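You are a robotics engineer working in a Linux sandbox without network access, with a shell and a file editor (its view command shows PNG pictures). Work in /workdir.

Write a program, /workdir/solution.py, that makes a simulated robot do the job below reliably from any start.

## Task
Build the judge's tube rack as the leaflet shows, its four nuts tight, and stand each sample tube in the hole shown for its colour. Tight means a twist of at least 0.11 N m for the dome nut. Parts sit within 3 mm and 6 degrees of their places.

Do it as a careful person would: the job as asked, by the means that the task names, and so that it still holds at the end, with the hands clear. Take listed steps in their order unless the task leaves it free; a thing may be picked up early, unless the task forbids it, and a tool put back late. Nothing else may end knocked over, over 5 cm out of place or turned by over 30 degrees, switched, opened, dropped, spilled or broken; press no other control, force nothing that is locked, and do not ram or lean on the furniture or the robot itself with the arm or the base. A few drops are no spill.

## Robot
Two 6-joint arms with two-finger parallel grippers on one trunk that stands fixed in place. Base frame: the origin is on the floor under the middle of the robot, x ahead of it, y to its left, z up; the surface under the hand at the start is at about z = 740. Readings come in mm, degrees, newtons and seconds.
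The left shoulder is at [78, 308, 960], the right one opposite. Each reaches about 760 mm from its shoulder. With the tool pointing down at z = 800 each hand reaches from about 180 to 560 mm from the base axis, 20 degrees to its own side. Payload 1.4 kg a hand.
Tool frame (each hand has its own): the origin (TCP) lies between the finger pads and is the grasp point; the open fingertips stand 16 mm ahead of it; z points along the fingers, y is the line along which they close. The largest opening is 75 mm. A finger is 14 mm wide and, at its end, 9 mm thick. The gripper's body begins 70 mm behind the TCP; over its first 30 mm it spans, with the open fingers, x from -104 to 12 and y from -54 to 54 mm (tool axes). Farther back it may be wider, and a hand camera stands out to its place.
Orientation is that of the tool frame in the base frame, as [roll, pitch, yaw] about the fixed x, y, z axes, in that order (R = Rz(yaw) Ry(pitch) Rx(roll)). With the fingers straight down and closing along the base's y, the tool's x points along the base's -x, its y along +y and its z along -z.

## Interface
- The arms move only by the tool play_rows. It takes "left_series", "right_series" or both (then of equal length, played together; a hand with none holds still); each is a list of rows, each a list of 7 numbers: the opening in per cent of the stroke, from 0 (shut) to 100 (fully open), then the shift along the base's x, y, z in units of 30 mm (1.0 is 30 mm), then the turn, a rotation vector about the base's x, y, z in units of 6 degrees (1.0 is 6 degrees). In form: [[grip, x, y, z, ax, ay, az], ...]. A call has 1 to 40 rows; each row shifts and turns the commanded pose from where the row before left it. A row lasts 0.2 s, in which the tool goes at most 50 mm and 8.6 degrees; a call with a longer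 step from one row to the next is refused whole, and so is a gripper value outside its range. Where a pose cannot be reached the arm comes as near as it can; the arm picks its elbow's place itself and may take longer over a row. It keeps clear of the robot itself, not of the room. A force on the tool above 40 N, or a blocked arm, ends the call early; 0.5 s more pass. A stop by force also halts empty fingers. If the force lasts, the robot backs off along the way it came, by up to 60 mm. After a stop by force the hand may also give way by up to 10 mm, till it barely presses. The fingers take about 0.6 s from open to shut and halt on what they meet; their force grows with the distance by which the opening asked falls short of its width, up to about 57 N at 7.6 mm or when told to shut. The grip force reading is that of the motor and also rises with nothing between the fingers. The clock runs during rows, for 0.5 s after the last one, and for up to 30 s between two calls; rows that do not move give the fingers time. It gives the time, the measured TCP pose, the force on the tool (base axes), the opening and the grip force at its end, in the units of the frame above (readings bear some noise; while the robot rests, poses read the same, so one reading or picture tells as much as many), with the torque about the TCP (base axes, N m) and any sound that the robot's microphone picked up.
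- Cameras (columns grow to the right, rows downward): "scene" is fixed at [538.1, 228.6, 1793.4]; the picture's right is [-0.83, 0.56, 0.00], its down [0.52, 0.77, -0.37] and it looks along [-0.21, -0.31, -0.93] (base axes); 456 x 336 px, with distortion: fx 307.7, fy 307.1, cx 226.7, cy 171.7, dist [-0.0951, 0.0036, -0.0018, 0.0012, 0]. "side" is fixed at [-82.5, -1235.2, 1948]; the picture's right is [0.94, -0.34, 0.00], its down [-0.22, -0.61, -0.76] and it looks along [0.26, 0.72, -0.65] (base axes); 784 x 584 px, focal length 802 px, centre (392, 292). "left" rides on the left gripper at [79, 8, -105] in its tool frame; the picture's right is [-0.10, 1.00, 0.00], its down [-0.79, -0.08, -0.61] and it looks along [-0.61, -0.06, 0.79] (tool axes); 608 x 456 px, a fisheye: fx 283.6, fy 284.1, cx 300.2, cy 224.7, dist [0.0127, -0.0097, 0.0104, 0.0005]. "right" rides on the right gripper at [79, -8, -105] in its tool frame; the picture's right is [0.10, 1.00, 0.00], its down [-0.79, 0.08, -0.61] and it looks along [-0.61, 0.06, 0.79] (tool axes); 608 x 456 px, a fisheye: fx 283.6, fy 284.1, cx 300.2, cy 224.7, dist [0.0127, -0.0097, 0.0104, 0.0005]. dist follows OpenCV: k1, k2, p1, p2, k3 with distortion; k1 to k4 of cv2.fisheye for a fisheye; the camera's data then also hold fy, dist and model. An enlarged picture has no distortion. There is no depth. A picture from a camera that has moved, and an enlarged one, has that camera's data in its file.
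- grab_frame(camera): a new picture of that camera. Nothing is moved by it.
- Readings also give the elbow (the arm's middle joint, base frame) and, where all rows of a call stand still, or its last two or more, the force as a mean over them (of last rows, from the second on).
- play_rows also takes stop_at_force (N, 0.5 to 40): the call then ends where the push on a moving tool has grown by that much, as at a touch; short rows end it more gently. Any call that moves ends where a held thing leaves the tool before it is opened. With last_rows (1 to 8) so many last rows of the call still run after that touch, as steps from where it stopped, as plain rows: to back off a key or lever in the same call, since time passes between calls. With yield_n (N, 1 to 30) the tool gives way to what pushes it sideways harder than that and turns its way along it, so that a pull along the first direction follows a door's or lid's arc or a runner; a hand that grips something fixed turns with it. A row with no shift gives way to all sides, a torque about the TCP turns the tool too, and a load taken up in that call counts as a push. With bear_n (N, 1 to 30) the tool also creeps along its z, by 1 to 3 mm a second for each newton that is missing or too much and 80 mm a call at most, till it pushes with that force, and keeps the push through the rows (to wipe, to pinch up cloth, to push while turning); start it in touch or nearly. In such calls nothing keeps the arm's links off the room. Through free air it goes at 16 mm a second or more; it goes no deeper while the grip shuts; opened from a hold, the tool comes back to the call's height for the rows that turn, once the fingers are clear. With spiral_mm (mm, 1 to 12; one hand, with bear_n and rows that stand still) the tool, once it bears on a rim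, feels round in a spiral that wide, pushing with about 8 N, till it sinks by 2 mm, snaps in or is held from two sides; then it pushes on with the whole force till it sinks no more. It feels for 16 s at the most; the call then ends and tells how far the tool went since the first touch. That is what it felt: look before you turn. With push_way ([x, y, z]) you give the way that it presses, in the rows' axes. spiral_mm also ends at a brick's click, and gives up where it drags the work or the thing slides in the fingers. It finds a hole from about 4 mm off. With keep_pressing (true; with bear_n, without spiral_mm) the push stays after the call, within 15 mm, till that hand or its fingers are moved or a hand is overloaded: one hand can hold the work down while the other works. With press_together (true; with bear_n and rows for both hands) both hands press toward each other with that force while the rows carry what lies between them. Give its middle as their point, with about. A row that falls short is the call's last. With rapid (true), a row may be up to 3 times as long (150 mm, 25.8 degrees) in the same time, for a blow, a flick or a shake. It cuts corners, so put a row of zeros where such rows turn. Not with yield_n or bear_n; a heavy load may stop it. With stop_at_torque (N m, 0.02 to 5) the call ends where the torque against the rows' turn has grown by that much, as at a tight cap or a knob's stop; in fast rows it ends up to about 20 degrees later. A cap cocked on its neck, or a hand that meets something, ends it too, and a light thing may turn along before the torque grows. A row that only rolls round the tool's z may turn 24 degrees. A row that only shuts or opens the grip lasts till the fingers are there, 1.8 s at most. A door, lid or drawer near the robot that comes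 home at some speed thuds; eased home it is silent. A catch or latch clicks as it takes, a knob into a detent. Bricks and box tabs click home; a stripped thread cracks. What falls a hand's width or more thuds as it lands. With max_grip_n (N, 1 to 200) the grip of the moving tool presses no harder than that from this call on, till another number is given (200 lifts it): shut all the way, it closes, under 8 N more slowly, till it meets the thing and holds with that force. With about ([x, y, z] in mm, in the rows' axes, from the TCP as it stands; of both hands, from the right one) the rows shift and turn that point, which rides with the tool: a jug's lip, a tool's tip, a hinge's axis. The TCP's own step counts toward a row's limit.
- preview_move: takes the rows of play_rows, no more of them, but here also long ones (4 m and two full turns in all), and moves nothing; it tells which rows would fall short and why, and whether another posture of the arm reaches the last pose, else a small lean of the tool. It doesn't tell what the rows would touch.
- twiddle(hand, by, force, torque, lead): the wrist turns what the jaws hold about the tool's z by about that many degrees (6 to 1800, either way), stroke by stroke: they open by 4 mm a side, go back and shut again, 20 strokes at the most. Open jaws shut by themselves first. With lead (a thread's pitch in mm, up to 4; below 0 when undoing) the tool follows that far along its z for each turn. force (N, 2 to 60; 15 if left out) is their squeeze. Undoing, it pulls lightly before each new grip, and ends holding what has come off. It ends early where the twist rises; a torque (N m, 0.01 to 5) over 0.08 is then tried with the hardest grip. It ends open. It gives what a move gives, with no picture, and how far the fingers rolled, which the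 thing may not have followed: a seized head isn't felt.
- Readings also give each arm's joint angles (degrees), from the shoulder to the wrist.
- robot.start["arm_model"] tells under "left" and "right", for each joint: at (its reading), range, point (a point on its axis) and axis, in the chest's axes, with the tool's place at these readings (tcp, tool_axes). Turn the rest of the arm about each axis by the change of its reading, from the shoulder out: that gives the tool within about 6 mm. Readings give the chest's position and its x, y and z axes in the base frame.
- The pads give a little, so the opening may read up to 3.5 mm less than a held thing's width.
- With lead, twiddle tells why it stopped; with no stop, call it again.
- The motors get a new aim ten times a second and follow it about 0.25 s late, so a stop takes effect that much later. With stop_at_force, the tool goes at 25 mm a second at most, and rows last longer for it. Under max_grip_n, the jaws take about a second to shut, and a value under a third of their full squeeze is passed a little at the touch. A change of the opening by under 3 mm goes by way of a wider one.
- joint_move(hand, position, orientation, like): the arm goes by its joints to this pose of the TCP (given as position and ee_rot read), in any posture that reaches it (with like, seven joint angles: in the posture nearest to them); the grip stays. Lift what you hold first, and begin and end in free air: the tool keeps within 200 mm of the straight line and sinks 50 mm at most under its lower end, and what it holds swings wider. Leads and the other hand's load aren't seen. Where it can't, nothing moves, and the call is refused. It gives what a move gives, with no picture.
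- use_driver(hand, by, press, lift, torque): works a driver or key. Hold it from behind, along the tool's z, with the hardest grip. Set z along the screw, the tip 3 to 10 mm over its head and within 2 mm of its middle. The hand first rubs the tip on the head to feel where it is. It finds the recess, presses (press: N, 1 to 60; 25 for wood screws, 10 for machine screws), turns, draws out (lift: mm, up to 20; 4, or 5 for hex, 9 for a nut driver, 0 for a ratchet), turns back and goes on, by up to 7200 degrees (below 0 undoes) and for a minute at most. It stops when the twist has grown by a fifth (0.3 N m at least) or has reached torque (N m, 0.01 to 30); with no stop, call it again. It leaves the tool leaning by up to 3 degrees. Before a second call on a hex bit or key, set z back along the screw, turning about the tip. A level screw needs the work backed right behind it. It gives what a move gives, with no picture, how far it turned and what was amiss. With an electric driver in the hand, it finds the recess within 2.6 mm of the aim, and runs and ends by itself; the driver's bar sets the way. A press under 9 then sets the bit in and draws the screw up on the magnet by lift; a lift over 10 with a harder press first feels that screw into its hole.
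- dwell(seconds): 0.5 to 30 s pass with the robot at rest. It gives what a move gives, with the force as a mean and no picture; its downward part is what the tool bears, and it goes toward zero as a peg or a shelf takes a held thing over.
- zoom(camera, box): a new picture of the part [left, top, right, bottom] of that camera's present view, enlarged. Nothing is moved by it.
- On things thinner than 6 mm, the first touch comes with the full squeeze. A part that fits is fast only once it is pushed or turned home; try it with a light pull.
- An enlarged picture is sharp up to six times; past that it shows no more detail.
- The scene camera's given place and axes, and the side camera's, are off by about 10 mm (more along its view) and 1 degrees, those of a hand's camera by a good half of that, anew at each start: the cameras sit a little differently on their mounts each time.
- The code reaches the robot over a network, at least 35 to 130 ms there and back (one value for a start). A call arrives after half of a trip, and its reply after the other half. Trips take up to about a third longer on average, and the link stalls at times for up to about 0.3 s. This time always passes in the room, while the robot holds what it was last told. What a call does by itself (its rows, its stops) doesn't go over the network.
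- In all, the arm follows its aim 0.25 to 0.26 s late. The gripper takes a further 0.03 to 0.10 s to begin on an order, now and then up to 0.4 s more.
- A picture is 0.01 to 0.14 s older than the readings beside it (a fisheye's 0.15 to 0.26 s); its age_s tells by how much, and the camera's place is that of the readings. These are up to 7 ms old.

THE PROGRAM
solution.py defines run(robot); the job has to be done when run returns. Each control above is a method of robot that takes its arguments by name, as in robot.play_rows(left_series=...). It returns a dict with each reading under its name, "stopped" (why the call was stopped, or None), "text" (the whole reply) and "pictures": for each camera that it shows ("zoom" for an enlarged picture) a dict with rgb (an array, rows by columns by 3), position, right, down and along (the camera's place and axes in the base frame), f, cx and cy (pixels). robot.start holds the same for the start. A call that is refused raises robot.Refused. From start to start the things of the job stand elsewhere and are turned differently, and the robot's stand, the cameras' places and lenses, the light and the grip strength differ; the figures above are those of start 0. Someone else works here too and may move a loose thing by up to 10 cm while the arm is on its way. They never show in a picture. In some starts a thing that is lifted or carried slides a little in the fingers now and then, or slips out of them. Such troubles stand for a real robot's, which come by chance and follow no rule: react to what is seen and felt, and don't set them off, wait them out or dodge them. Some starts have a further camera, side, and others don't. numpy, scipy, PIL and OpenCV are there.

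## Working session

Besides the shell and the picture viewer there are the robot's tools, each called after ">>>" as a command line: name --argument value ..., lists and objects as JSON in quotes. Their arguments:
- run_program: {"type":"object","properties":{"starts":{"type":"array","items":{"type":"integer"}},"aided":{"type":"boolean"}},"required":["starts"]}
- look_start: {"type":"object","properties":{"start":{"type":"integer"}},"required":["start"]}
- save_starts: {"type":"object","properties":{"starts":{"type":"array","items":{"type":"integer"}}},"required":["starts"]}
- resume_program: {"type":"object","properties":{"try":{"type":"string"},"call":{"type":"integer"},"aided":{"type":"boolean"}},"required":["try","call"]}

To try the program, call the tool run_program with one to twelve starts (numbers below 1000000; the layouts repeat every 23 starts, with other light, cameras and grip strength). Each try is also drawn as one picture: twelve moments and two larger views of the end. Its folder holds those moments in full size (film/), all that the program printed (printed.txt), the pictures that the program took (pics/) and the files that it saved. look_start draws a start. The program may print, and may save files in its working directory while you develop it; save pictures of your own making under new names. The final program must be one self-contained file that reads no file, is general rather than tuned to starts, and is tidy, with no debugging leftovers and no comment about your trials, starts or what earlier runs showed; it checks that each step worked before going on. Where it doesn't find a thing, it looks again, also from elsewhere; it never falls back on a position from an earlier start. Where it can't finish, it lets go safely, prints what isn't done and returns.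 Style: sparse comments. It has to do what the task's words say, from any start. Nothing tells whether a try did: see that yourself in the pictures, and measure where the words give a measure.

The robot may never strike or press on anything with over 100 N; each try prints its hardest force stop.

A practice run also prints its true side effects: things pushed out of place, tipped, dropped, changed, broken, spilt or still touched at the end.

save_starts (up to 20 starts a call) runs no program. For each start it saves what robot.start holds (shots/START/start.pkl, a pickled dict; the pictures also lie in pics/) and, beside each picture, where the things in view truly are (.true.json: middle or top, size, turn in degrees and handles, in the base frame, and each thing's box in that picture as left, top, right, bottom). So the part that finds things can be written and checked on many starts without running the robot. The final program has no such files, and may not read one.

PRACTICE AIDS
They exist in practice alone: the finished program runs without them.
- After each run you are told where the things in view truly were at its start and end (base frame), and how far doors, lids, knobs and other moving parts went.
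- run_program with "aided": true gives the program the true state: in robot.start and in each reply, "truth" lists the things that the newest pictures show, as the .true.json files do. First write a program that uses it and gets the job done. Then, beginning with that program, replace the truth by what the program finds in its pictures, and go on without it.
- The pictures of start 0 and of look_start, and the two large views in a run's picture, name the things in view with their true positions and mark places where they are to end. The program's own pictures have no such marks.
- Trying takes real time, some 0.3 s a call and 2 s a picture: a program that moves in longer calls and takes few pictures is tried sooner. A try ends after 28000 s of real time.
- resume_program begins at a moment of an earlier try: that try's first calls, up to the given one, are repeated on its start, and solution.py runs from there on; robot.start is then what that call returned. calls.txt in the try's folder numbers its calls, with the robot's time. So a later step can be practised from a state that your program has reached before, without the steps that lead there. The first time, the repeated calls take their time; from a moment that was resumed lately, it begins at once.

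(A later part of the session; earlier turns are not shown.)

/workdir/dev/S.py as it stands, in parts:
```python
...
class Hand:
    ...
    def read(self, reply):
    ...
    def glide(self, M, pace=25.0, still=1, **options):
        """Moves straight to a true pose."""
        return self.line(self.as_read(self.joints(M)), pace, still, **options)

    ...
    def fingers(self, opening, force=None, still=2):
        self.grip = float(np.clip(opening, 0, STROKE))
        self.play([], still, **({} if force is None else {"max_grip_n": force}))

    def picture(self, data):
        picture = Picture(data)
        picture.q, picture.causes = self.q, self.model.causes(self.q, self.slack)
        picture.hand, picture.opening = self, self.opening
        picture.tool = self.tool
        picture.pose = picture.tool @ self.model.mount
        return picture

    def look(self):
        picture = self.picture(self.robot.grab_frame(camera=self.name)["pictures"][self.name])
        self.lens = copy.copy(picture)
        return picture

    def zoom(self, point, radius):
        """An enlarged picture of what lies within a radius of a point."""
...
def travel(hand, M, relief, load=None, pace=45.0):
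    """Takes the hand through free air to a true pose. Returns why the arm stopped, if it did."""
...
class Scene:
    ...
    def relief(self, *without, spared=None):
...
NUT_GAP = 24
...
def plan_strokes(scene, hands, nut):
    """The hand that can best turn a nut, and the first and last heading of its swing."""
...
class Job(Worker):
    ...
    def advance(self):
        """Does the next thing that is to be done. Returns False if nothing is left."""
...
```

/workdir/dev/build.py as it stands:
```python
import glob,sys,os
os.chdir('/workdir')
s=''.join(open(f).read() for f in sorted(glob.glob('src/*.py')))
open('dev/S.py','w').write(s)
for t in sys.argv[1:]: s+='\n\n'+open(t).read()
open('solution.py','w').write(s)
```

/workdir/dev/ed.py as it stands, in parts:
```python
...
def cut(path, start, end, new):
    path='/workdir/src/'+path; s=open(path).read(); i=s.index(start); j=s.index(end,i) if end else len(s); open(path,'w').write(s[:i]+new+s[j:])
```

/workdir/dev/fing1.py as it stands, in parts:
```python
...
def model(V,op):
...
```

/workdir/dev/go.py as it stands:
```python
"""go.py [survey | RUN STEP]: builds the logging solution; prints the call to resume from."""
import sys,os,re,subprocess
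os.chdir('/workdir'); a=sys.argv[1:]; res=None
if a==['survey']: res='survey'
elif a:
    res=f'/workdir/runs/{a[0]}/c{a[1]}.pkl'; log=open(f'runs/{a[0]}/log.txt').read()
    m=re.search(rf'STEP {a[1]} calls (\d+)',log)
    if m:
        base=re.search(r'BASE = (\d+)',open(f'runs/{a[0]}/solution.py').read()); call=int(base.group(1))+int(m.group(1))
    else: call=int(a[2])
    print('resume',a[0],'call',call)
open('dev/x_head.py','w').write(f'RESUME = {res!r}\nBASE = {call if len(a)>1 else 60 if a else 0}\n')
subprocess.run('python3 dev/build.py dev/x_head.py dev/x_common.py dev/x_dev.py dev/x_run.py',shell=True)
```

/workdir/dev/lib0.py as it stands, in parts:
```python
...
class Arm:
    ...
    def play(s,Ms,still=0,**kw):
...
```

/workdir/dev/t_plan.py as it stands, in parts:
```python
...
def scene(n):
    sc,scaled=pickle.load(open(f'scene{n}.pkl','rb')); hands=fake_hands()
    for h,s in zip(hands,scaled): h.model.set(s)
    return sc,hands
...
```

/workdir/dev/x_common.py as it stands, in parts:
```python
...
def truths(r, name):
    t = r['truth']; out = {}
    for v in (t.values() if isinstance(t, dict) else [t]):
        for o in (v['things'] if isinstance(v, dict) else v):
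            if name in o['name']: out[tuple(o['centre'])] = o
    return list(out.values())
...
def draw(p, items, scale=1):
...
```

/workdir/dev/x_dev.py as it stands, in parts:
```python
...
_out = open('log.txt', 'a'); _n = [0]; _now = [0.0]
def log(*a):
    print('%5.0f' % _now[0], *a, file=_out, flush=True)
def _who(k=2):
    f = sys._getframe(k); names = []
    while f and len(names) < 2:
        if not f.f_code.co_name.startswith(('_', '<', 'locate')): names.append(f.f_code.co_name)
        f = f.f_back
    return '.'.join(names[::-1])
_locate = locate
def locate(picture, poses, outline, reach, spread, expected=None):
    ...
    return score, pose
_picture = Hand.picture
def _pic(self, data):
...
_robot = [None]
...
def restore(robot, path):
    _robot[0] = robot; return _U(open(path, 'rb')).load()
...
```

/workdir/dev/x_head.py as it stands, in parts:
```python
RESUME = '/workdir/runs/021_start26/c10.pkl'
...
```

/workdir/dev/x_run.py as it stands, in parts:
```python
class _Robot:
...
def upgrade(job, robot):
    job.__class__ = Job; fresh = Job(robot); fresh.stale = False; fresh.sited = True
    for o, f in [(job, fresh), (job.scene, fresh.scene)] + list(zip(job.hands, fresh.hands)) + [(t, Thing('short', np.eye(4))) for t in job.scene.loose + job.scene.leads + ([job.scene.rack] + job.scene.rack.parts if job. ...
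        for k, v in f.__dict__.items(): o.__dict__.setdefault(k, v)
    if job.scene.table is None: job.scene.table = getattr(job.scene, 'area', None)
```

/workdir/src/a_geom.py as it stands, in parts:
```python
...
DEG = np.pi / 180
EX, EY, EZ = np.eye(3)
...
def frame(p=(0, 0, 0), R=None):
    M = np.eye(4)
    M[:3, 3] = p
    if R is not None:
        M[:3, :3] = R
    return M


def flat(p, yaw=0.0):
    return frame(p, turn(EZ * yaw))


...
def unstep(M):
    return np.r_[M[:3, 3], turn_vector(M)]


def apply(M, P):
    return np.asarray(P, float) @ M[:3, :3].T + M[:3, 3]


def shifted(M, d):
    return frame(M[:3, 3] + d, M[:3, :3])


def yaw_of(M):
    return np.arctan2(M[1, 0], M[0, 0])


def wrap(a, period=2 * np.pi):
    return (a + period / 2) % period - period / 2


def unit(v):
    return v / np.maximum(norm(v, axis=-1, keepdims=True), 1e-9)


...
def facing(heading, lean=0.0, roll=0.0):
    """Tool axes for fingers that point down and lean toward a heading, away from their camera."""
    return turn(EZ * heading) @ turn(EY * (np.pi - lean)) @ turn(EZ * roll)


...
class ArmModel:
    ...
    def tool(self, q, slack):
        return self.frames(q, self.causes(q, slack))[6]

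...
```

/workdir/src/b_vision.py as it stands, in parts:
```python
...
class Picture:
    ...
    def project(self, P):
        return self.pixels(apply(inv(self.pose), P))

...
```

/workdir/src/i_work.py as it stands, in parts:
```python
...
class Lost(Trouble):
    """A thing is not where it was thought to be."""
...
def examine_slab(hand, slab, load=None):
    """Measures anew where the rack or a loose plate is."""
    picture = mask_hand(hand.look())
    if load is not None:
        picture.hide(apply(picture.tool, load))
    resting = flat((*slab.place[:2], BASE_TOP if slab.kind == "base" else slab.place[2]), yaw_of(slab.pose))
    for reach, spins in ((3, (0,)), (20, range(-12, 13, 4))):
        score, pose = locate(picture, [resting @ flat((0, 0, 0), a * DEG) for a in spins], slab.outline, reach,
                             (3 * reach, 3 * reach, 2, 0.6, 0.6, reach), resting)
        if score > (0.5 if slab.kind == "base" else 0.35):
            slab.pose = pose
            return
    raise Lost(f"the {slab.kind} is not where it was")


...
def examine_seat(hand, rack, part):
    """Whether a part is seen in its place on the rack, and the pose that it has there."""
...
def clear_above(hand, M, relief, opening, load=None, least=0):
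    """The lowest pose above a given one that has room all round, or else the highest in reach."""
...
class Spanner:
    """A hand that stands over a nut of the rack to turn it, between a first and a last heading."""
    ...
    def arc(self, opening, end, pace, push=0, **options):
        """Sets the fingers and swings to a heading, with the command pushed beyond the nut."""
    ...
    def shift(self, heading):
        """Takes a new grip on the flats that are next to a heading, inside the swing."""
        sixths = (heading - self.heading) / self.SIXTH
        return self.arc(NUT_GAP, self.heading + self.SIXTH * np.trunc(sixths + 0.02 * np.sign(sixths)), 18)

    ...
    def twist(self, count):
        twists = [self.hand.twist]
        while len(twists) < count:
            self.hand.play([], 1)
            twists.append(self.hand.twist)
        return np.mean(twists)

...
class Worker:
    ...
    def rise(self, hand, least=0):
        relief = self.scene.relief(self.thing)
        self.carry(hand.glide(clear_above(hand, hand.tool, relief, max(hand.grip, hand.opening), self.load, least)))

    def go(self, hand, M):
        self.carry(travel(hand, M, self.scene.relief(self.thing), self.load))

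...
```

View /workdir/dev/v.png

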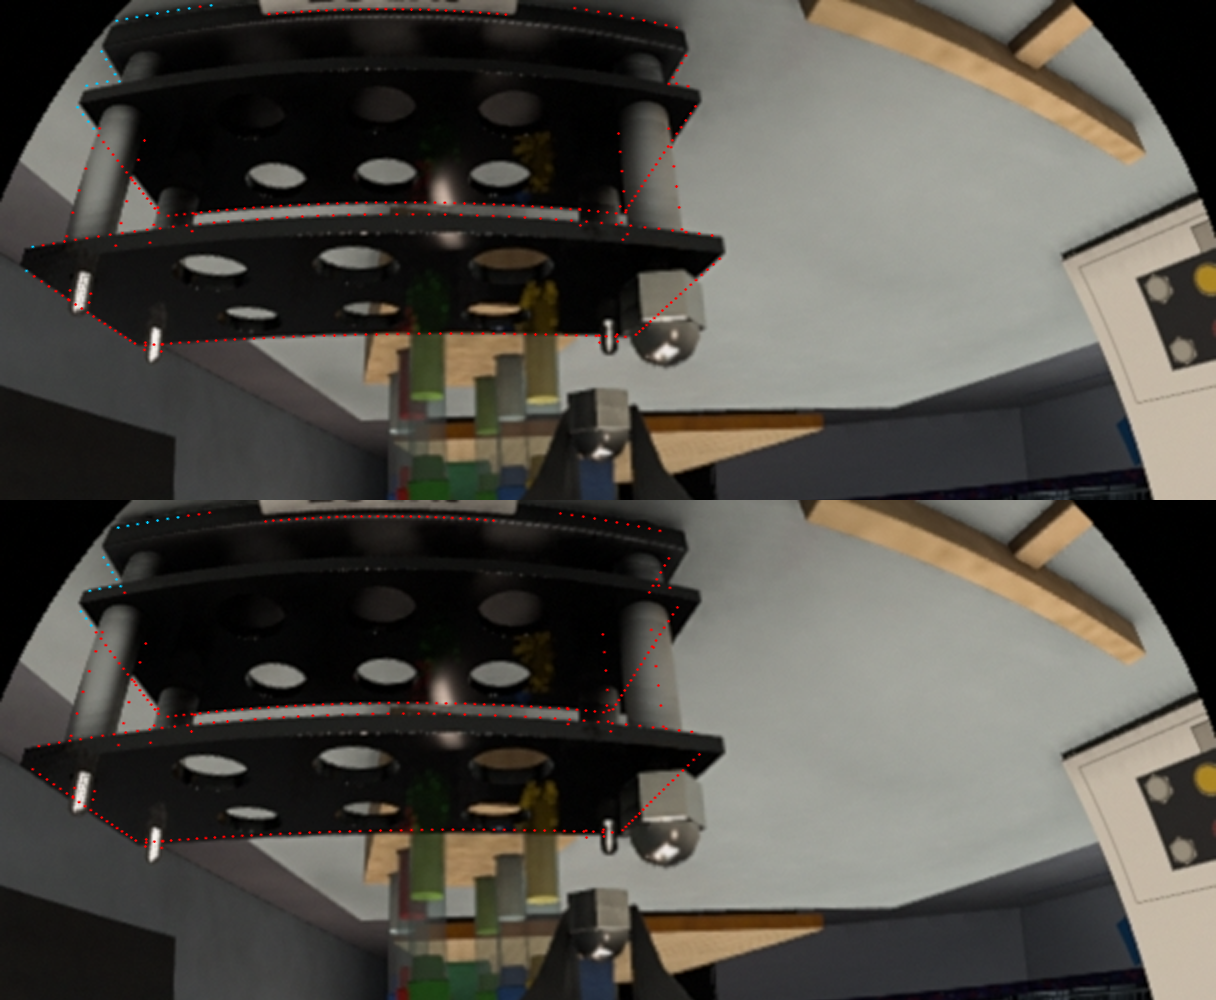

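```bash
cd /workdir && awk '($1>=1214 && $1<=1310)' runs/030_start26/log.txt | cut -c1-170
```

```text
 1214    r go.travel [ 345.1 -117.6  862.2] lag [-1.2  1.9 -0.7] F [-0. -0.  1.] M 0.04 -0.01 -0.03 yaw -58 op 24.0 
 1214    r advance.screw_down [ 345.7 -118.7  862.8] lag [-1.2  1.9 -0.8] F [-0.  0.  2.] M -0.02 0.01 0.01 yaw -58 op 24.0 
 1214  fit071 screw_down.examine_slab pic96 0.70 [ 1.4  2.6  1.5  0.5 -0.  -0.3]
 1214  fit072 screw_down.examine_seat pic97 0.83 [ 1.5  0.7  4.1  0.6  1.1 10.2]
 1217    r glide.line [ 344.5 -119.4  852.3] lag [-0.7  1.6 -1.1] F [4. 3. 0.] M -0.07 0.0 -0.05 yaw -112 op 24.0 
 1219    r glide.line [ 344.7 -120.3  831.9] lag [-0.6  0.7 -0.5] F [0. 1. 1.] M -0.04 0.02 -0.02 yaw -112 op 24.0 
 1224    r stroke.arc [ 344.5 -122.3  831.3] lag [-0.9 -1.2  2.5] F [ 4. -1. 11.] M -0.06 -0.08 0.03 yaw 123 op 14.6 
 1228    r shift.arc [ 345.4 -120.3  830. ] lag [ 0.   1.2 -2.3] F [-0. -0. -1.] M 0.01 0.0 -0.02 yaw -58 op 23.3 
 1234    r stroke.arc [ 343.9 -121.6  829.4] lag [-1.5 -0.1  0.5] F [3. 1. 6.] M -0.02 -0.1 0.04 yaw 123 op 14.7 
 1238    r shift.arc [ 344.8 -120.3  830.8] lag [-0.3  1.  -2.5] F [ 2.  2. -0.] M -0.02 -0.01 -0.03 yaw -58 op 23.4 
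 1244    r stroke.arc [ 343.7 -121.1  830.6] lag [-1.3  0.2  0.6] F [-0. -1.  6.] M 0.05 -0.06 -0.01 yaw 123 op 14.7 
 1247    r shift.arc [ 344.3 -120.8  832.2] lag [-0.7  0.3 -2.1] F [ 1. -0. -2.] M 0.01 0.0 0.03 yaw -58 op 23.5 
 1253    r stroke.arc [ 343.6 -120.2  831.2] lag [-1.4  0.9  0.5] F [ 2. -1.  7.] M 0.0 -0.1 -0.01 yaw 122 op 14.6 
 1256    r shift.arc [ 343.5 -119.2  832.6] lag [-1.6  1.4 -1.7] F [ 2.  1. -1.] M 0.0 0.03 -0.02 yaw -58 op 23.4 
 1262    r stroke.arc [ 344.  -120.8  831.2] lag [-1.2 -0.3  0.4] F [-2. -4.  7.] M 0.02 -0.18 -0.04 yaw 122 op 14.5 
 1266    r shift.arc [ 344.3 -119.7  832.2] lag [-1.4  1.2 -1.9] F [ 0.  1. -2.] M 0.0 -0.05 -0.05 yaw -58 op 23.6 
 1266  fit073 screw_down.examine_slab pic98 0.66 [ 1.1 -2.1 -0.5 -0.6  0.3 -0.4]
 1272    r stroke.arc [ 343.5 -120.2  830.5] lag [-1.2 -0.6  1.8] F [ 4. -2. 10.] M -0.01 -0.11 -0.01 yaw 123 op 14.6 
 1276    r shift.arc [ 343.2 -117.6  829.3] lag [-0.8  1.2 -1.9] F [3. 2. 0.] M -0.04 -0.03 -0.07 yaw -58 op 23.4 
 1280    r stroke.arc [ 344.9 -119.5  829.4] lag [-0.4 -4.4  4.5] F [1. 1. 2.] M 0.18 -0.04 -0.13 yaw -104 op 14.7 stopped in row 7 (right hand): the torque grew by the a
 1281    r shift.arc [ 344.7 -119.4  829.4] lag [ 0.6  0.1 -1. ] F [-0. -0.  0.] M 0.0 -0.04 -0.02 yaw -103 op 23.8 
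 1281  fit074 screw_down.examine_slab pic99 0.81 [ 1.6  1.9  0.5  0.  -0.1  0. ]
 1281 TIGHTEN turns 3.0 idle -0.010
 1283    r tighten.fingers [ 344.3 -119.8  829.4] lag [ 0.2 -0.3 -1. ] F [-2. -1.  0.] M -0.01 -0.09 0.02 yaw -103 op 14.0 
 1284    r tighten.arc [ 344.8 -120.7  828.3] lag [-1.   1.   6.8] F [-3.  2. 16.] M 0.21 -0.34 0.04 yaw -109 op 14.0 
 1285    r tighten.twist [ 344.6 -120.9  828.6] lag [-1.   1.   6.8] F [-2.  2. 16.] M 0.23 -0.36 0.1 yaw -109 op 14.0 
 1287    r tighten.arc [ 344.6 -121.2  828.5] lag [-1.2  0.6  6.9] F [-2.  2. 16.] M 0.18 -0.3 0.04 yaw -115 op 14.0 
 1288    r tighten.twist [ 344.7 -121.1  828.5] lag [-1.2  0.6  6.9] F [-2.  3. 16.] M 0.16 -0.34 0.07 yaw -115 op 14.0 
 1290    r tighten.arc [ 344.8 -121.4  828.3] lag [-1.   0.3  6.7] F [-2.  3. 18.] M -0.03 -0.26 0.07 yaw -121 op 14.0 
 1290    r tighten.twist [ 344.8 -121.4  828.3] lag [-1.   0.3  6.7] F [-1.  2. 18.] M -0.07 -0.32 0.09 yaw -121 op 14.0 
 1292    r tighten.arc [ 344.9 -121.4  828.3] lag [-0.9  0.3  6.7] F [ 1.  2. 17.] M 0.13 -0.26 0.05 yaw -127 op 14.0 
 1293    r tighten.twist [ 344.9 -121.4  828.3] lag [-0.9  0.3  6.7] F [ 1.  4. 16.] M 0.07 -0.24 0.06 yaw -127 op 14.0 
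 1295    r tighten.arc [ 344.6 -121.2  828.2] lag [-1.2  0.5  6.7] F [-0.  3. 17.] M 0.15 -0.2 0.18 yaw -132 op 14.0 
 1296    r tighten.twist [ 344.6 -121.2  828.2] lag [-1.2  0.5  6.7] F [ 0.  2. 16.] M 0.1 -0.23 0.16 yaw -132 op 14.0 
 1296  fit075 tighten.examine_slab pic100 0.86 [-1.5  1.5 -1.8  0.3  0.1 -0.3]
 1298    r tighten.arc [ 344.9 -121.6  827.9] lag [-2.1  0.9  9. ] F [-1.  3. 21.] M -0.14 -0.31 0.28 yaw -138 op 14.0 
 1299    r tighten.twist [ 344.7 -121.6  827.9] lag [-2.2  0.9  9. ] F [-0.  4. 21.] M -0.14 -0.34 0.27 yaw -138 op 14.0 
 1299  fit076 tighten.examine_slab pic101 0.84 [ 0.   0.7 -2.3  0.1 -0.2 -0.1]
 1300    r tighten.twist [ 344.7 -121.6  827.9] lag [-2.2  0.9  9. ] F [ 0.  4. 21.] M -0.06 -0.37 0.2 yaw -138 op 14.0 
 1300    r tighten.twist [ 344.7 -121.7  827.9] lag [-2.2  0.9  9. ] F [-0.  4. 22.] M -0.05 -0.41 0.23 yaw -138 op 14.0 
 1301    r tighten.twist [ 344.7 -121.7  827.9] lag [-2.2  0.9  9. ] F [ 0.  4. 21.] M -0.08 -0.38 0.2 yaw -138 op 14.0 
 1302    r tighten.twist [ 344.7 -121.7  827.9] lag [-2.2  0.9  9. ] F [-0.  3. 21.] M -0.02 -0.38 0.18 yaw -138 op 14.0 
 1303    r tighten.twist [ 344.7 -121.7  827.9] lag [-2.2  0.9  9. ] F [-1.  3. 22.] M -0.05 -0.39 0.24 yaw -138 op 14.0 
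 1305    r tighten.arc [ 344.9 -121.4  829.4] lag [0.5 1.  0.5] F [1. 5. 6.] M -0.29 -0.35 0.09 yaw -138 op 14.0 
 1306    r shift.arc [ 344.5 -122.2  828.9] lag [ 0.1  0.3 -0.1] F [1. 1. 3.] M -0.01 -0.04 -0.01 yaw -138 op 23.8 
 1308    r glide.line [ 344.8 -122.3  856.2] lag [ 0.1  0.1 -2.7] F [ 1.  1. -1.] M 0.01 0.02 -0.01 yaw -137 op 24.1 
 1309    r advance.screw_down [ 344.6 -122.1  856.1] lag [ 0.1  0.1 -2.7] F [-0. -0. -2.] M 0.04 -0.03 0.01 yaw -137 op 24.1 
 1309  fit077 screw_down.examine_slab pic102 0.82 [-0.1 -0.3 -0.8 -0.1  0.1  0.1]
 1309  fit078 screw_down.examine_seat pic103 0.79 [ 0.1 -1.3  1.7  0.4 -1.1 41.6]
 1309 CHECKPOINT c11 time 1308.9 cpu 92
 1309 STEP 11 calls 457 parts 13
```

```bash
cd /workdir
python3 - <<'EOF'
import sys; sys.path.insert(0,'dev')
from ed import *
cut('i_work.py','    for reach, spins in ((3, (0,))','    raise Lost(f"the {slab.kind}','''    deeper = unit(slab.place - picture.pose[:3, 3])
    near = [(4, [shifted(resting, deeper * depth)]) for depth in (0, -4, 4, -9, 9)]
    far = [(20, [shifted(resting @ flat((0, 0, 0), (a + b) * DEG), deeper * depth) for b in (-4, 0, 4)])
           for a in (0, -12, 12) for depth in (0, -12, 12)]
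    best = (0, None)
    for trials, enough in ((near, 0.68), (far, 0.33)):
        best = max([best] + [locate(picture, poses, slab.outline, reach, (3 * reach, 3 * reach, 3, 0.7, 0.7, reach), resting)
                             for reach, poses in trials], key=lambda found: found[0])
        if best[0] > enough:
            slab.pose = best[1]
            return
''')
s=open('dev/x_dev.py').read()
i=s.index('_locate = locate'); j=s.index('_picture = Hand.picture')
s=s[:i]+'''_locate = locate; _fits = []
def locate(picture, poses, outline, reach, spread, expected=None):
    score, pose = _locate(picture, poses, outline, reach, spread, expected)
    key = (_who(), getattr(picture, 'number', -1))
    if _fits and _fits[0][0] != key: _flush()
    _fits.append((key, score, pose, poses[0] if expected is None else expected, picture, outline))
    if len(_fits) == 1: _fits.append(None)
    best = max((f for f in _fits if f), key=lambda f: f[1])
    if best[2] is pose: _fits[1] = None; _drawn[0] = draw(picture, [(pose, outline)])
    return score, pose
_drawn = [None]
def _flush():
    if not _fits: return
    all_ = [f for f in _fits if f]; key, score, pose, ref, picture, outline = max(all_, key=lambda f: f[1]); _fits.clear(); _n[0] += 1
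    log(' fit%03d' % _n[0], key[0], 'pic%d' % key[1], '%.2f' % score, (unstep(inv(ref) @ pose) / (1, 1, 1, DEG, DEG, DEG)).round(1), ' '.join('%.0f' % (100 * f[1]) for f in all_[:16]) if len(all_) > 1 else '')
    os.makedirs('fits', exist_ok=True); cv2.imwrite('fits/%03d.jpg' % _n[0], _drawn[0])
'''+s[j:]
s=s.replace("def log(*a):\n","def log(*a):\n    _flush()\n")
open('dev/x_dev.py','w').write(s)
EOF
cat > dev/x_o.py <<'EOF'
def run(robot):
    robot = _robot[0] = _Robot(robot)
    job = restore(robot, RESUME); upgrade(job, robot); scene = job.scene; rack = scene.rack
    job.advance(); nut = rack.parts[-1]; left = job.hands[0]
    foot = apply(rack.pose, nut.place)
    cam = np.array([foot[0] - 20, foot[1] + 290, 835.0]); R = facing(-86 * DEG, 54 * DEG)
    left.grip = 75; travel(left, frame(cam - R @ left.model.mount[:3, 3], R), scene.relief()); left.play([], 2); left.look()
    def spy(tag):
        r = robot.zoom(camera='left', box=spy.box); p = left.picture(r['pictures']['zoom'])
        t = [(o['name'], o['centre'], o.get('yaw', o.get('turn'))) for o in truths(r, 'nut')] if r.get('truth') else None
        log('SPY', tag, 'pic', p.number, t)
    left.lens.pose = left.tool @ left.model.mount; u = np.round(left.lens.project(foot + 8 * EZ)); spy.box = [int(u[0] - 40), int(u[1] - 30), int(u[0] + 40), int(u[1] + 30)]
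    spy('placed')
    hand, first, last = plan_strokes(scene, job.hands, nut); sp = Spanner(hand, rack, nut, first, last)
    hand.grip = NUT_GAP; job.go(hand, clear_above(hand, sp.pose(first), scene.relief(), NUT_GAP, least=30)); hand.play([], 1)
    examine_slab(hand, rack); there, pose = examine_seat(hand, rack, nut)
    sp.heading = first - (first - yaw_of(pose)) % sp.SIXTH
    hand.glide(sp.pose(sp.heading, 25), still=0); hand.glide(sp.pose(sp.heading), 10); spy('over')
    inward = unit((rack.place - apply(rack.pose, nut.place)) * (1, 1, 0))
    def pressing(conditions, steps):
        hand.fingers(0, 200, 3)
        for down, side in conditions:
            yaw = yaw_of(rack.pose)
            for k in range(steps):
                if sp.heading - 8 * DEG < last: return
                sp.arc(0, sp.heading - 8 * DEG, 6, -down * EZ + side * inward)
                tw = sp.twist(4); examine_slab(hand, rack); slip = wrap(yaw - yaw_of(rack.pose)) / DEG
                log('EXP', down, side, k, 'twist %.3f slip %.1f' % (tw, slip), hand.force, (hand.tool[:3, 3] - sp.pose(0)[:3, 3]))
                if k % 3 == 0: spy('pressing')
                if slip > 3: break
        sp.arc(0, sp.heading + 1.5 * DEG, 6)
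    for count in range(1, 24):
        start, miss = sp.heading, hand.tool[:3, 3] - sp.pose(sp.heading)[:3, 3]
        stopped = sp.arc(0, last, 8, -3.5 * EZ, max_grip_n=20, stop_at_torque=0.1)
        nut.turns += (start - sp.heading) / (2 * np.pi); sp.lead -= miss / 2 * (not stopped)
        spy('stroke %d turns %.2f %s' % (count, nut.turns, bool(stopped)))
        sp.shift(first)
        if count % 5 == 0 or stopped: examine_slab(hand, rack)
        if count == 2: pressing(((10, 3),), 10); sp.shift(first)
        if stopped and nut.turns > 2.5: break
    pressing(((0, 0), (6, 0), (10, 0), (10, 3)), 6); sp.shift(sp.heading); job.rise(hand, 30); spy('end')
EOF
python3 dev/go.py 021_start26 10 402 && python3 dev/build.py dev/x_head.py dev/x_common.py dev/x_dev.py dev/x_run.py dev/x_o.py && python3 -c "import solution"; rm -f log.txt
```

```text
resume 021_start26 call 402
```

>>> resume_program --try "021_start26" --call 402 --aided true

```text
start 26: the program ran to its end; ended at 878 s after 171 calls; force stops 0; side effects: none; picture: runs/031_start26/film.png
truly, at the start (base frame, mm): rack base middle [395.0, -150.0, 779.0], turned 174.0 degrees; short spacer middle [373.0, 41.0, 747.0], turned -143.0 degrees; long spacer middle [338.0, 191.0, 759.0], turned -147.0 degrees; short spacer middle [588.0, 199.0, 747.0], turned -108.0 degrees; long spacer middle [608.0, 32.0, 759.0], turned -111.0 degrees; short spacer middle [316.0, -4.0, 747.0], turned -180.0 degrees; long spacer middle [699.0, 92.0, 759.0], turned 1.0 degrees; short spacer middle [317.0, 108.0, 747.0], turned -4.0 degrees; long spacer middle [677.0, 47.0, 759.0], turned 31.0 degrees; holed acrylic plate middle [526.0, -65.0, 756.0], turned -92.0 degrees; holed acrylic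 plate middle [616.0, -68.0, 756.0], turned -92.0 degrees; blue-capped sample tube middle [429.0, -319.0, 802.0], turned -107.0 degrees; blue-capped sample tube middle [368.0, -347.0, 802.0], turned -107.0 degrees; green-capped sample tube middle [395.0, -262.0, 802.0], turned -107.0 degrees; green-capped sample tube middle [416.0, -362.0, 802.0], turned -107.0 degrees; yellow-capped sample tube middle [442.0, -276.0, 802.0], turned -107.0 degrees
truly, at the end (base frame, mm): rack base middle [399.0, -141.0, 779.0], turned 147.0 degrees; short spacer middle [352.0, -97.0, 758.0], turned 146.0 degrees; long spacer middle [456.0, -116.0, 746.0], turned 148.0 degrees; long spacer middle [438.0, -197.0, 788.0], turned -159.0 degrees; short spacer middle [438.0, -197.0, 758.0], turned 68.0 degrees; long spacer middle [332.0, -130.0, 788.0], turned -81.0 degrees; short spacer middle [459.0, -165.0, 758.0], turned -114.0 degrees; long spacer middle [352.0, -97.0, 788.0], turned -22.0 degrees; holed acrylic plate middle [395.0, -148.0, 767.0], turned 147.0 degrees; holed acrylic plate middle [394.0, -147.0, 809.0], turned 148.0 degrees; blue-capped sample tube middle [429.0, -319.0, 802.0], turned -107.0 degrees; blue-capped sample tube middle [368.0, -347.0, 802.0], turned -107.0 degrees; green-capped sample tube middle [395.0, -262.0, 802.0], turned -107.0 degrees; green-capped sample tube middle [416.0, -362.0, 802.0], turned -107.0 degrees; yellow-capped sample tube middle [442.0, -276.0, 802.0], turned -107.0 degrees; red-capped sample tube middle [381.0, -304.0, 802.0], turned -107.0 degrees
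```

```bash
cd /workdir; grep -E "SPY|EXP|fit|TEXT|stopped" runs/031_start26/log.txt | cut -c1-200
```

```text
  590  fit001 examine.examine_part pic0 0.76 [ 0.8  0.4  0.1 -0.   0.   2.4] 61 32 76
  608  fit002 hover.examine_slab pic1 0.89 [-0.8  3.8  0.7 -0.   0.   0.8] 89 89 87 89 84
  608  fit003 hover.examine_held pic2 0.77 [ 0.6  0.5 -1.9  0.3 -0.3  0.1] 66 56 77
  611  fit004 hover.examine_tip pic2 0.81 [ 0.1  1.2  0.2 -0.  -0.  -0. ] 
  624  fit005 thread_on.examine_seat pic3 0.75 [ 1.4 -0.8  3.4  0.5  0.2 30.4] 
  625 SPY placed pic 5 []
  630  fit006 run.examine_slab pic6 0.79 [ 2.5 -0.1 -0.9 -0.1  0.2 -0. ] 79 79 79 62 64
  633  fit007 run.examine_seat pic7 0.78 [ 0.6 -0.9  2.9  1.2  1.3 29.6] 
  635 SPY over pic 8 []
  642 SPY stroke 1 turns 0.42 False pic 9 []
  655 SPY stroke 2 turns 0.92 False pic 10 []
  664  fit008 pressing.examine_slab pic11 0.79 [ 0.9  0.4 -2.7 -0.3 -0.5 -0.2] 78 79 79 50 72
  664 EXP 10 3 0 twist 0.038 slip 0.2 [-1.6 -0.2 12.3] [ 0.37 -0.23  1.48]
  664 SPY pressing pic 12 []
  670  fit009 pressing.examine_slab pic13 0.79 [-0.4  0.1 -3.3 -0.3 -0.4 -0.1] 78 79 78 57 79
  670 EXP 10 3 1 twist 0.073 slip 0.3 [-0.8  2.  15.3] [ 0.19 -0.34  1.18]
  675  fit010 pressing.examine_slab pic14 0.77 [ 0.2  0.  -3.3 -0.1 -0.1 -0.1] 77 77 77 57 77
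  675 EXP 10 3 2 twist 0.043 slip 0.4 [-0.6  3.  16.7] [ 0.5  -0.57  0.74]
  680  fit011 pressing.examine_slab pic15 0.74 [-0.1  0.1 -3.3 -0.1 -0.2  0.1] 74 74 71 56 69
  680 EXP 10 3 3 twist 0.080 slip 0.4 [ 2.2  2.5 17.7] [ 0.26 -0.71  0.73]
  680 SPY pressing pic 16 []
  686  fit012 pressing.examine_slab pic17 0.78 [ 0.3 -0.4 -2.4 -0.6 -0.3  0. ] 78 78 72 52 72
  686 EXP 10 3 4 twist 0.045 slip 0.4 [-0.3  2.1 15.1] [ 0.22 -0.1  -0.18]
  691  fit013 pressing.examine_slab pic18 0.83 [-0.1  0.1 -2.1 -0.6 -0.3 -0. ] 83 83 69 54 51
  691 EXP 10 3 5 twist 0.025 slip 0.4 [-0.3  0.  13.7] [ 0.03  0.01 -0.39]
  696  fit014 pressing.examine_slab pic19 0.87 [-0.   0.5 -2.  -0.6 -0.4 -0. ] 86 87 77 56 49
  696 EXP 10 3 6 twist 0.028 slip 0.4 [-0.5  1.4 15.2] [-0.01  0.16 -0.81]
  696 SPY pressing pic 20 []
  702  fit015 pressing.examine_slab pic21 0.87 [-0.6  0.  -2.4 -0.1 -0.2 -0.1] 87 87 86 49 55
  702 EXP 10 3 7 twist 0.035 slip 0.4 [ 1.8  1.  14.4] [-0.46 -0.48 -0.39]
  707  fit016 pressing.examine_slab pic22 0.88 [-0.1  0.1 -2.2 -0.2 -0.4 -0. ] 86 88 88 54 49
  707 EXP 10 3 8 twist 0.070 slip 0.5 [-1.1  1.2 15.2] [-0.5  -0.13 -0.83]
  712  fit017 pressing.examine_slab pic23 0.89 [ 0.2 -0.  -2.  -0.1 -0.4 -0.1] 89 89 89 52 64
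  712 EXP 10 3 9 twist 0.043 slip 0.5 [ 0.1 -0.4 16. ] [-0.65  0.06 -1.03]
  712 SPY pressing pic 24 []
  726 SPY stroke 3 turns 1.37 False pic 25 []
  737 SPY stroke 4 turns 1.87 False pic 26 []
  749 SPY stroke 5 turns 2.37 False pic 27 []
  762  fit018 run.examine_slab pic28 0.72 [ 0.1 -0.5 -2.7  0.1 -0.   0.2] 72 72 72 59 72
  762 SPY stroke 6 turns 2.87 False pic 29 []
  775 SPY stroke 7 turns 3.37 False pic 30 []
  787 SPY stroke 8 turns 3.87 False pic 31 []
  799 SPY stroke 9 turns 4.37 False pic 32 []
  810 SPY stroke 10 turns 4.87 False pic 33 []
  824  fit019 run.examine_slab pic34 0.71 [ 0.7 -0.2 -3.2  0.4  0.5 -0.1] 71 71 71 52 71
  824 SPY stroke 11 turns 5.37 False pic 35 []
  836 SPY stroke 12 turns 5.87 False pic 36 []
  842    r run.arc [ 468.4 -129.4  826.6] lag [-4.2 -5.4  3.1] F [4. 2. 2.] M -0.04 0.01 -0.06 yaw -70 op 14.5 stopped in row 4 (right hand): the torque grew by the amount asked; th
  842 SPY stroke 13 turns 5.88 True pic 37 []
  846  fit020 run.examine_slab pic38 0.70 [-0.2  0.3 -3.4  0.6  0.6  0. ] 70 70 70 58 70
  850  fit021 pressing.examine_slab pic39 0.69 [ 3.8 -3.7 -3.4 -0.5  0.6 -8.3] 36 38 34 38 33 56 50 60 68 50 69 21 22 10
  850 EXP 0 0 0 twist 0.235 slip 8.4 [-0.7 -1.3 -0.2] [ 1.14  3.53 -0.72]
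  850 SPY pressing pic 40 []
  857  fit022 pressing.examine_slab pic41 0.73 [-0.3  1.1 -3.5  0.4  0.2 -3.1] 59 64 73 49 71
  857 EXP 6 0 0 twist 0.497 slip 3.1 [-2.3 -1.7  4.7] [ 0.73  2.   -1.12]
  857 SPY pressing pic 42 []
  862  fit023 pressing.examine_slab pic43 0.73 [-0.5 -5.1 -4.7  0.6  0.1 -7.1] 38 37 36 37 24 65 46 61 73 46 71 25 24 8
  862 EXP 10 0 0 twist 0.522 slip 7.1 [-1.4  1.7 12.7] [ 0.89  1.92 -0.81]
  862 SPY pressing pic 44 []
  871  fit024 pressing.examine_slab pic45 0.75 [-0.5 -3.1 -3.9  0.2 -0.3 -4.7] 43 45 43 38 38 75 53 64 67 50 64 26 26 10
  871 EXP 10 3 0 twist 0.650 slip 4.7 [ 2.2  3.3 12.9] [ 0.74  2.67 -1.67]
  871 SPY pressing pic 46 []
  878 SPY end pic 47 []
```

View /workdir/runs/031_start26/film.png

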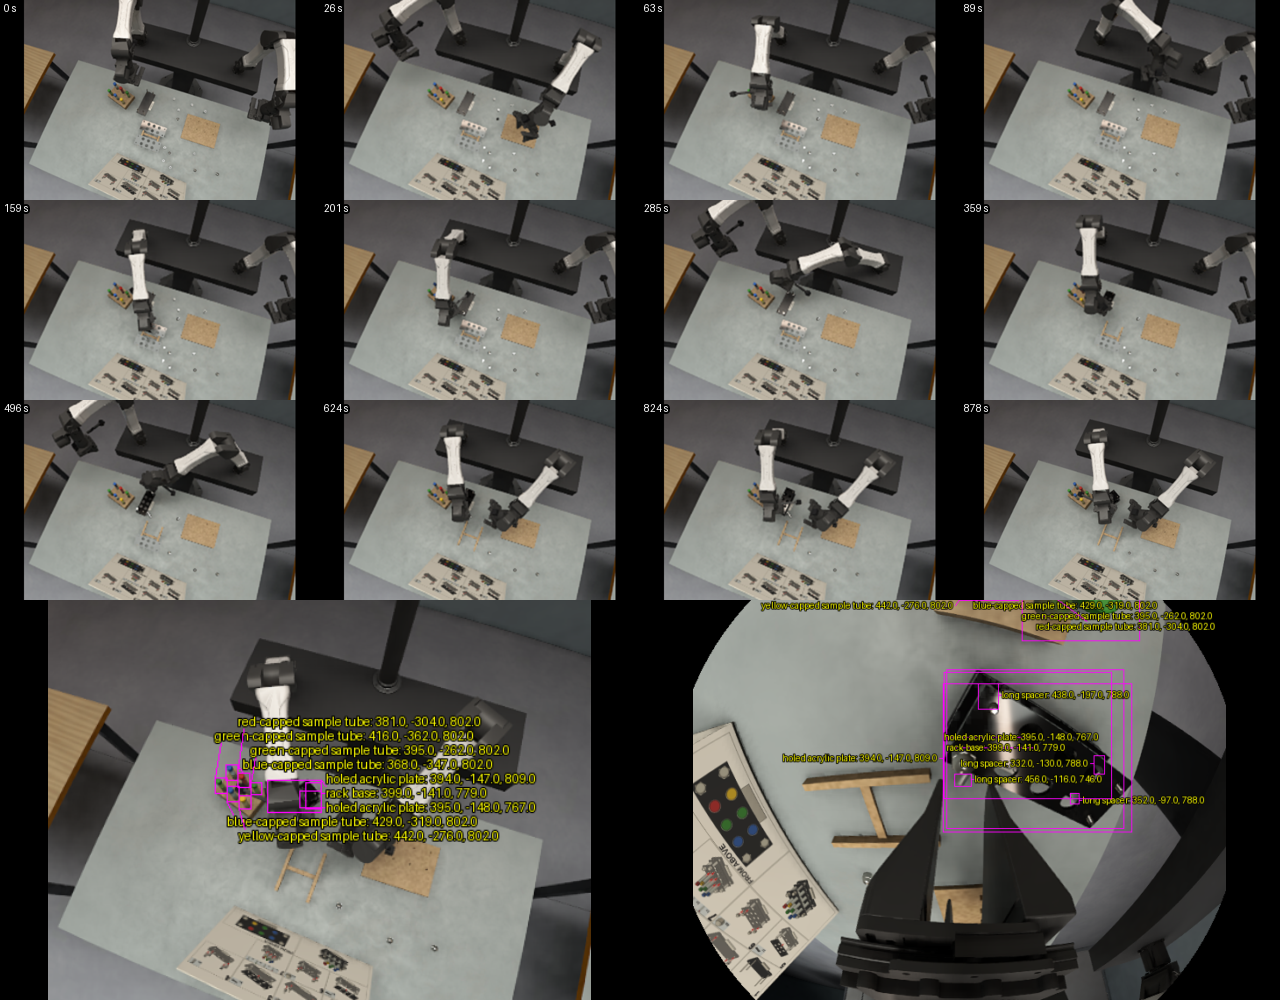

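```bash
cd /workdir; ls; ls src dev runs; wc -l src/*.py
```

```text
dev
pics
runs
shots
solution.py
src
start0
dev:
S.py
T.py
build.py
cal0.pkl
cal0.py
cal1.pkl
cal1.py
cal23.pkl
cal26.pkl
cal27.pkl
cal28.pkl
cal30.pkl
cal35.pkl
cal36.pkl
cal37.pkl
cal38.pkl
cal40.pkl
cal42.pkl
cal45.pkl
cal7.pkl
ed.py
fing0.py
fing1.py
geo0.py
geo1.py
geo2.py
go.py
hand0.py
hand1.py
kin0.py
lay.py
leaf23.png
leaf26.png
leaf27.png
leaf28.png
leaf30.png
leaf35.png
leaf36.png
leaf37.png
leaf38.png
leaf40.png
leaf42.png
leaf45.png
lib0.py
m.png
m1.png
m13.png
m15.png
m2.png
m3.png
m9.png
mont.py
mos23.png
mos26.png
mos27.png
mos28.png
mos30.png
mos35.png
mos36.png
mos37.png
mos38.png
mos40.png
mos42.png
mos45.png
o1.txt
o2.txt
par.sh
rows23.pkl
rows26.pkl
rows27.pkl
rows28.pkl
rows30.pkl
rows36.pkl
scaled1.pkl
scaled13.pkl
scaled15.pkl
scaled2.pkl
scaled9.pkl
scene23.pkl
scene26.pkl
scene27.pkl
scene28.pkl
scene30.pkl
scene35.pkl
scene36.pkl
scene37.pkl
scene38.pkl
scene40.pkl
scene42.pkl
scene45.pkl
state1.pkl
state13.pkl
state15.pkl
state2.pkl
t_board.py
t_boot.py
t_cal.py
t_geo.py
t_lay.py
t_leaf.py
t_lib.py
t_mos.py
t_parts.py
t_plan.py
t_rod.py
t_scene.py
t_small.py
t_tmp.py
t_tmp2.py
t_v.py
t_views.py
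t_views2.py
tab.py
v.png
vis0.py
x_a.py
x_b.py
x_c.py
x_common.py
x_d.py
x_dev.py
x_e.py
x_f.py
x_g.py
x_h.py
x_head.py
x_i.py
x_j.py
x_k.py
x_l.py
x_m.py
x_n.py
x_o.py
x_parts.py
x_run.py
x_survey.py

runs:
002_start1
004_start1
005_start1
006_start0
006_start1
006_start7
007_start10
008_start1
009_start1
009_start13
009_start15
009_start2
009_start9
010_start1
011_start1
012_start1
013_start1
014_start1
015_start2
016_start2
017_start1
018_start1
019_start23
019_start26
019_start27
019_start28
019_start30
019_start35
019_start36
019_start37
019_start38
019_start40
019_start42
019_start45
020_start23
021_start26
022_start26
023_start26
024_start26
025_start26
026_start27
027_start27
028_start26
029_start26
030_start26
031_start26

src:
a_geom.py
b_vision.py
c_hand.py
d_room.py
e_calib.py
f_find.py
g_scene.py
h_plan.py
i_work.py
j_job.py
   205 src/a_geom.py
   345 src/b_vision.py
   155 src/c_hand.py
   139 src/d_room.py
   218 src/e_calib.py
   212 src/f_find.py
   166 src/g_scene.py
   331 src/h_plan.py
   460 src/i_work.py
    98 src/j_job.py
  2329 total
```

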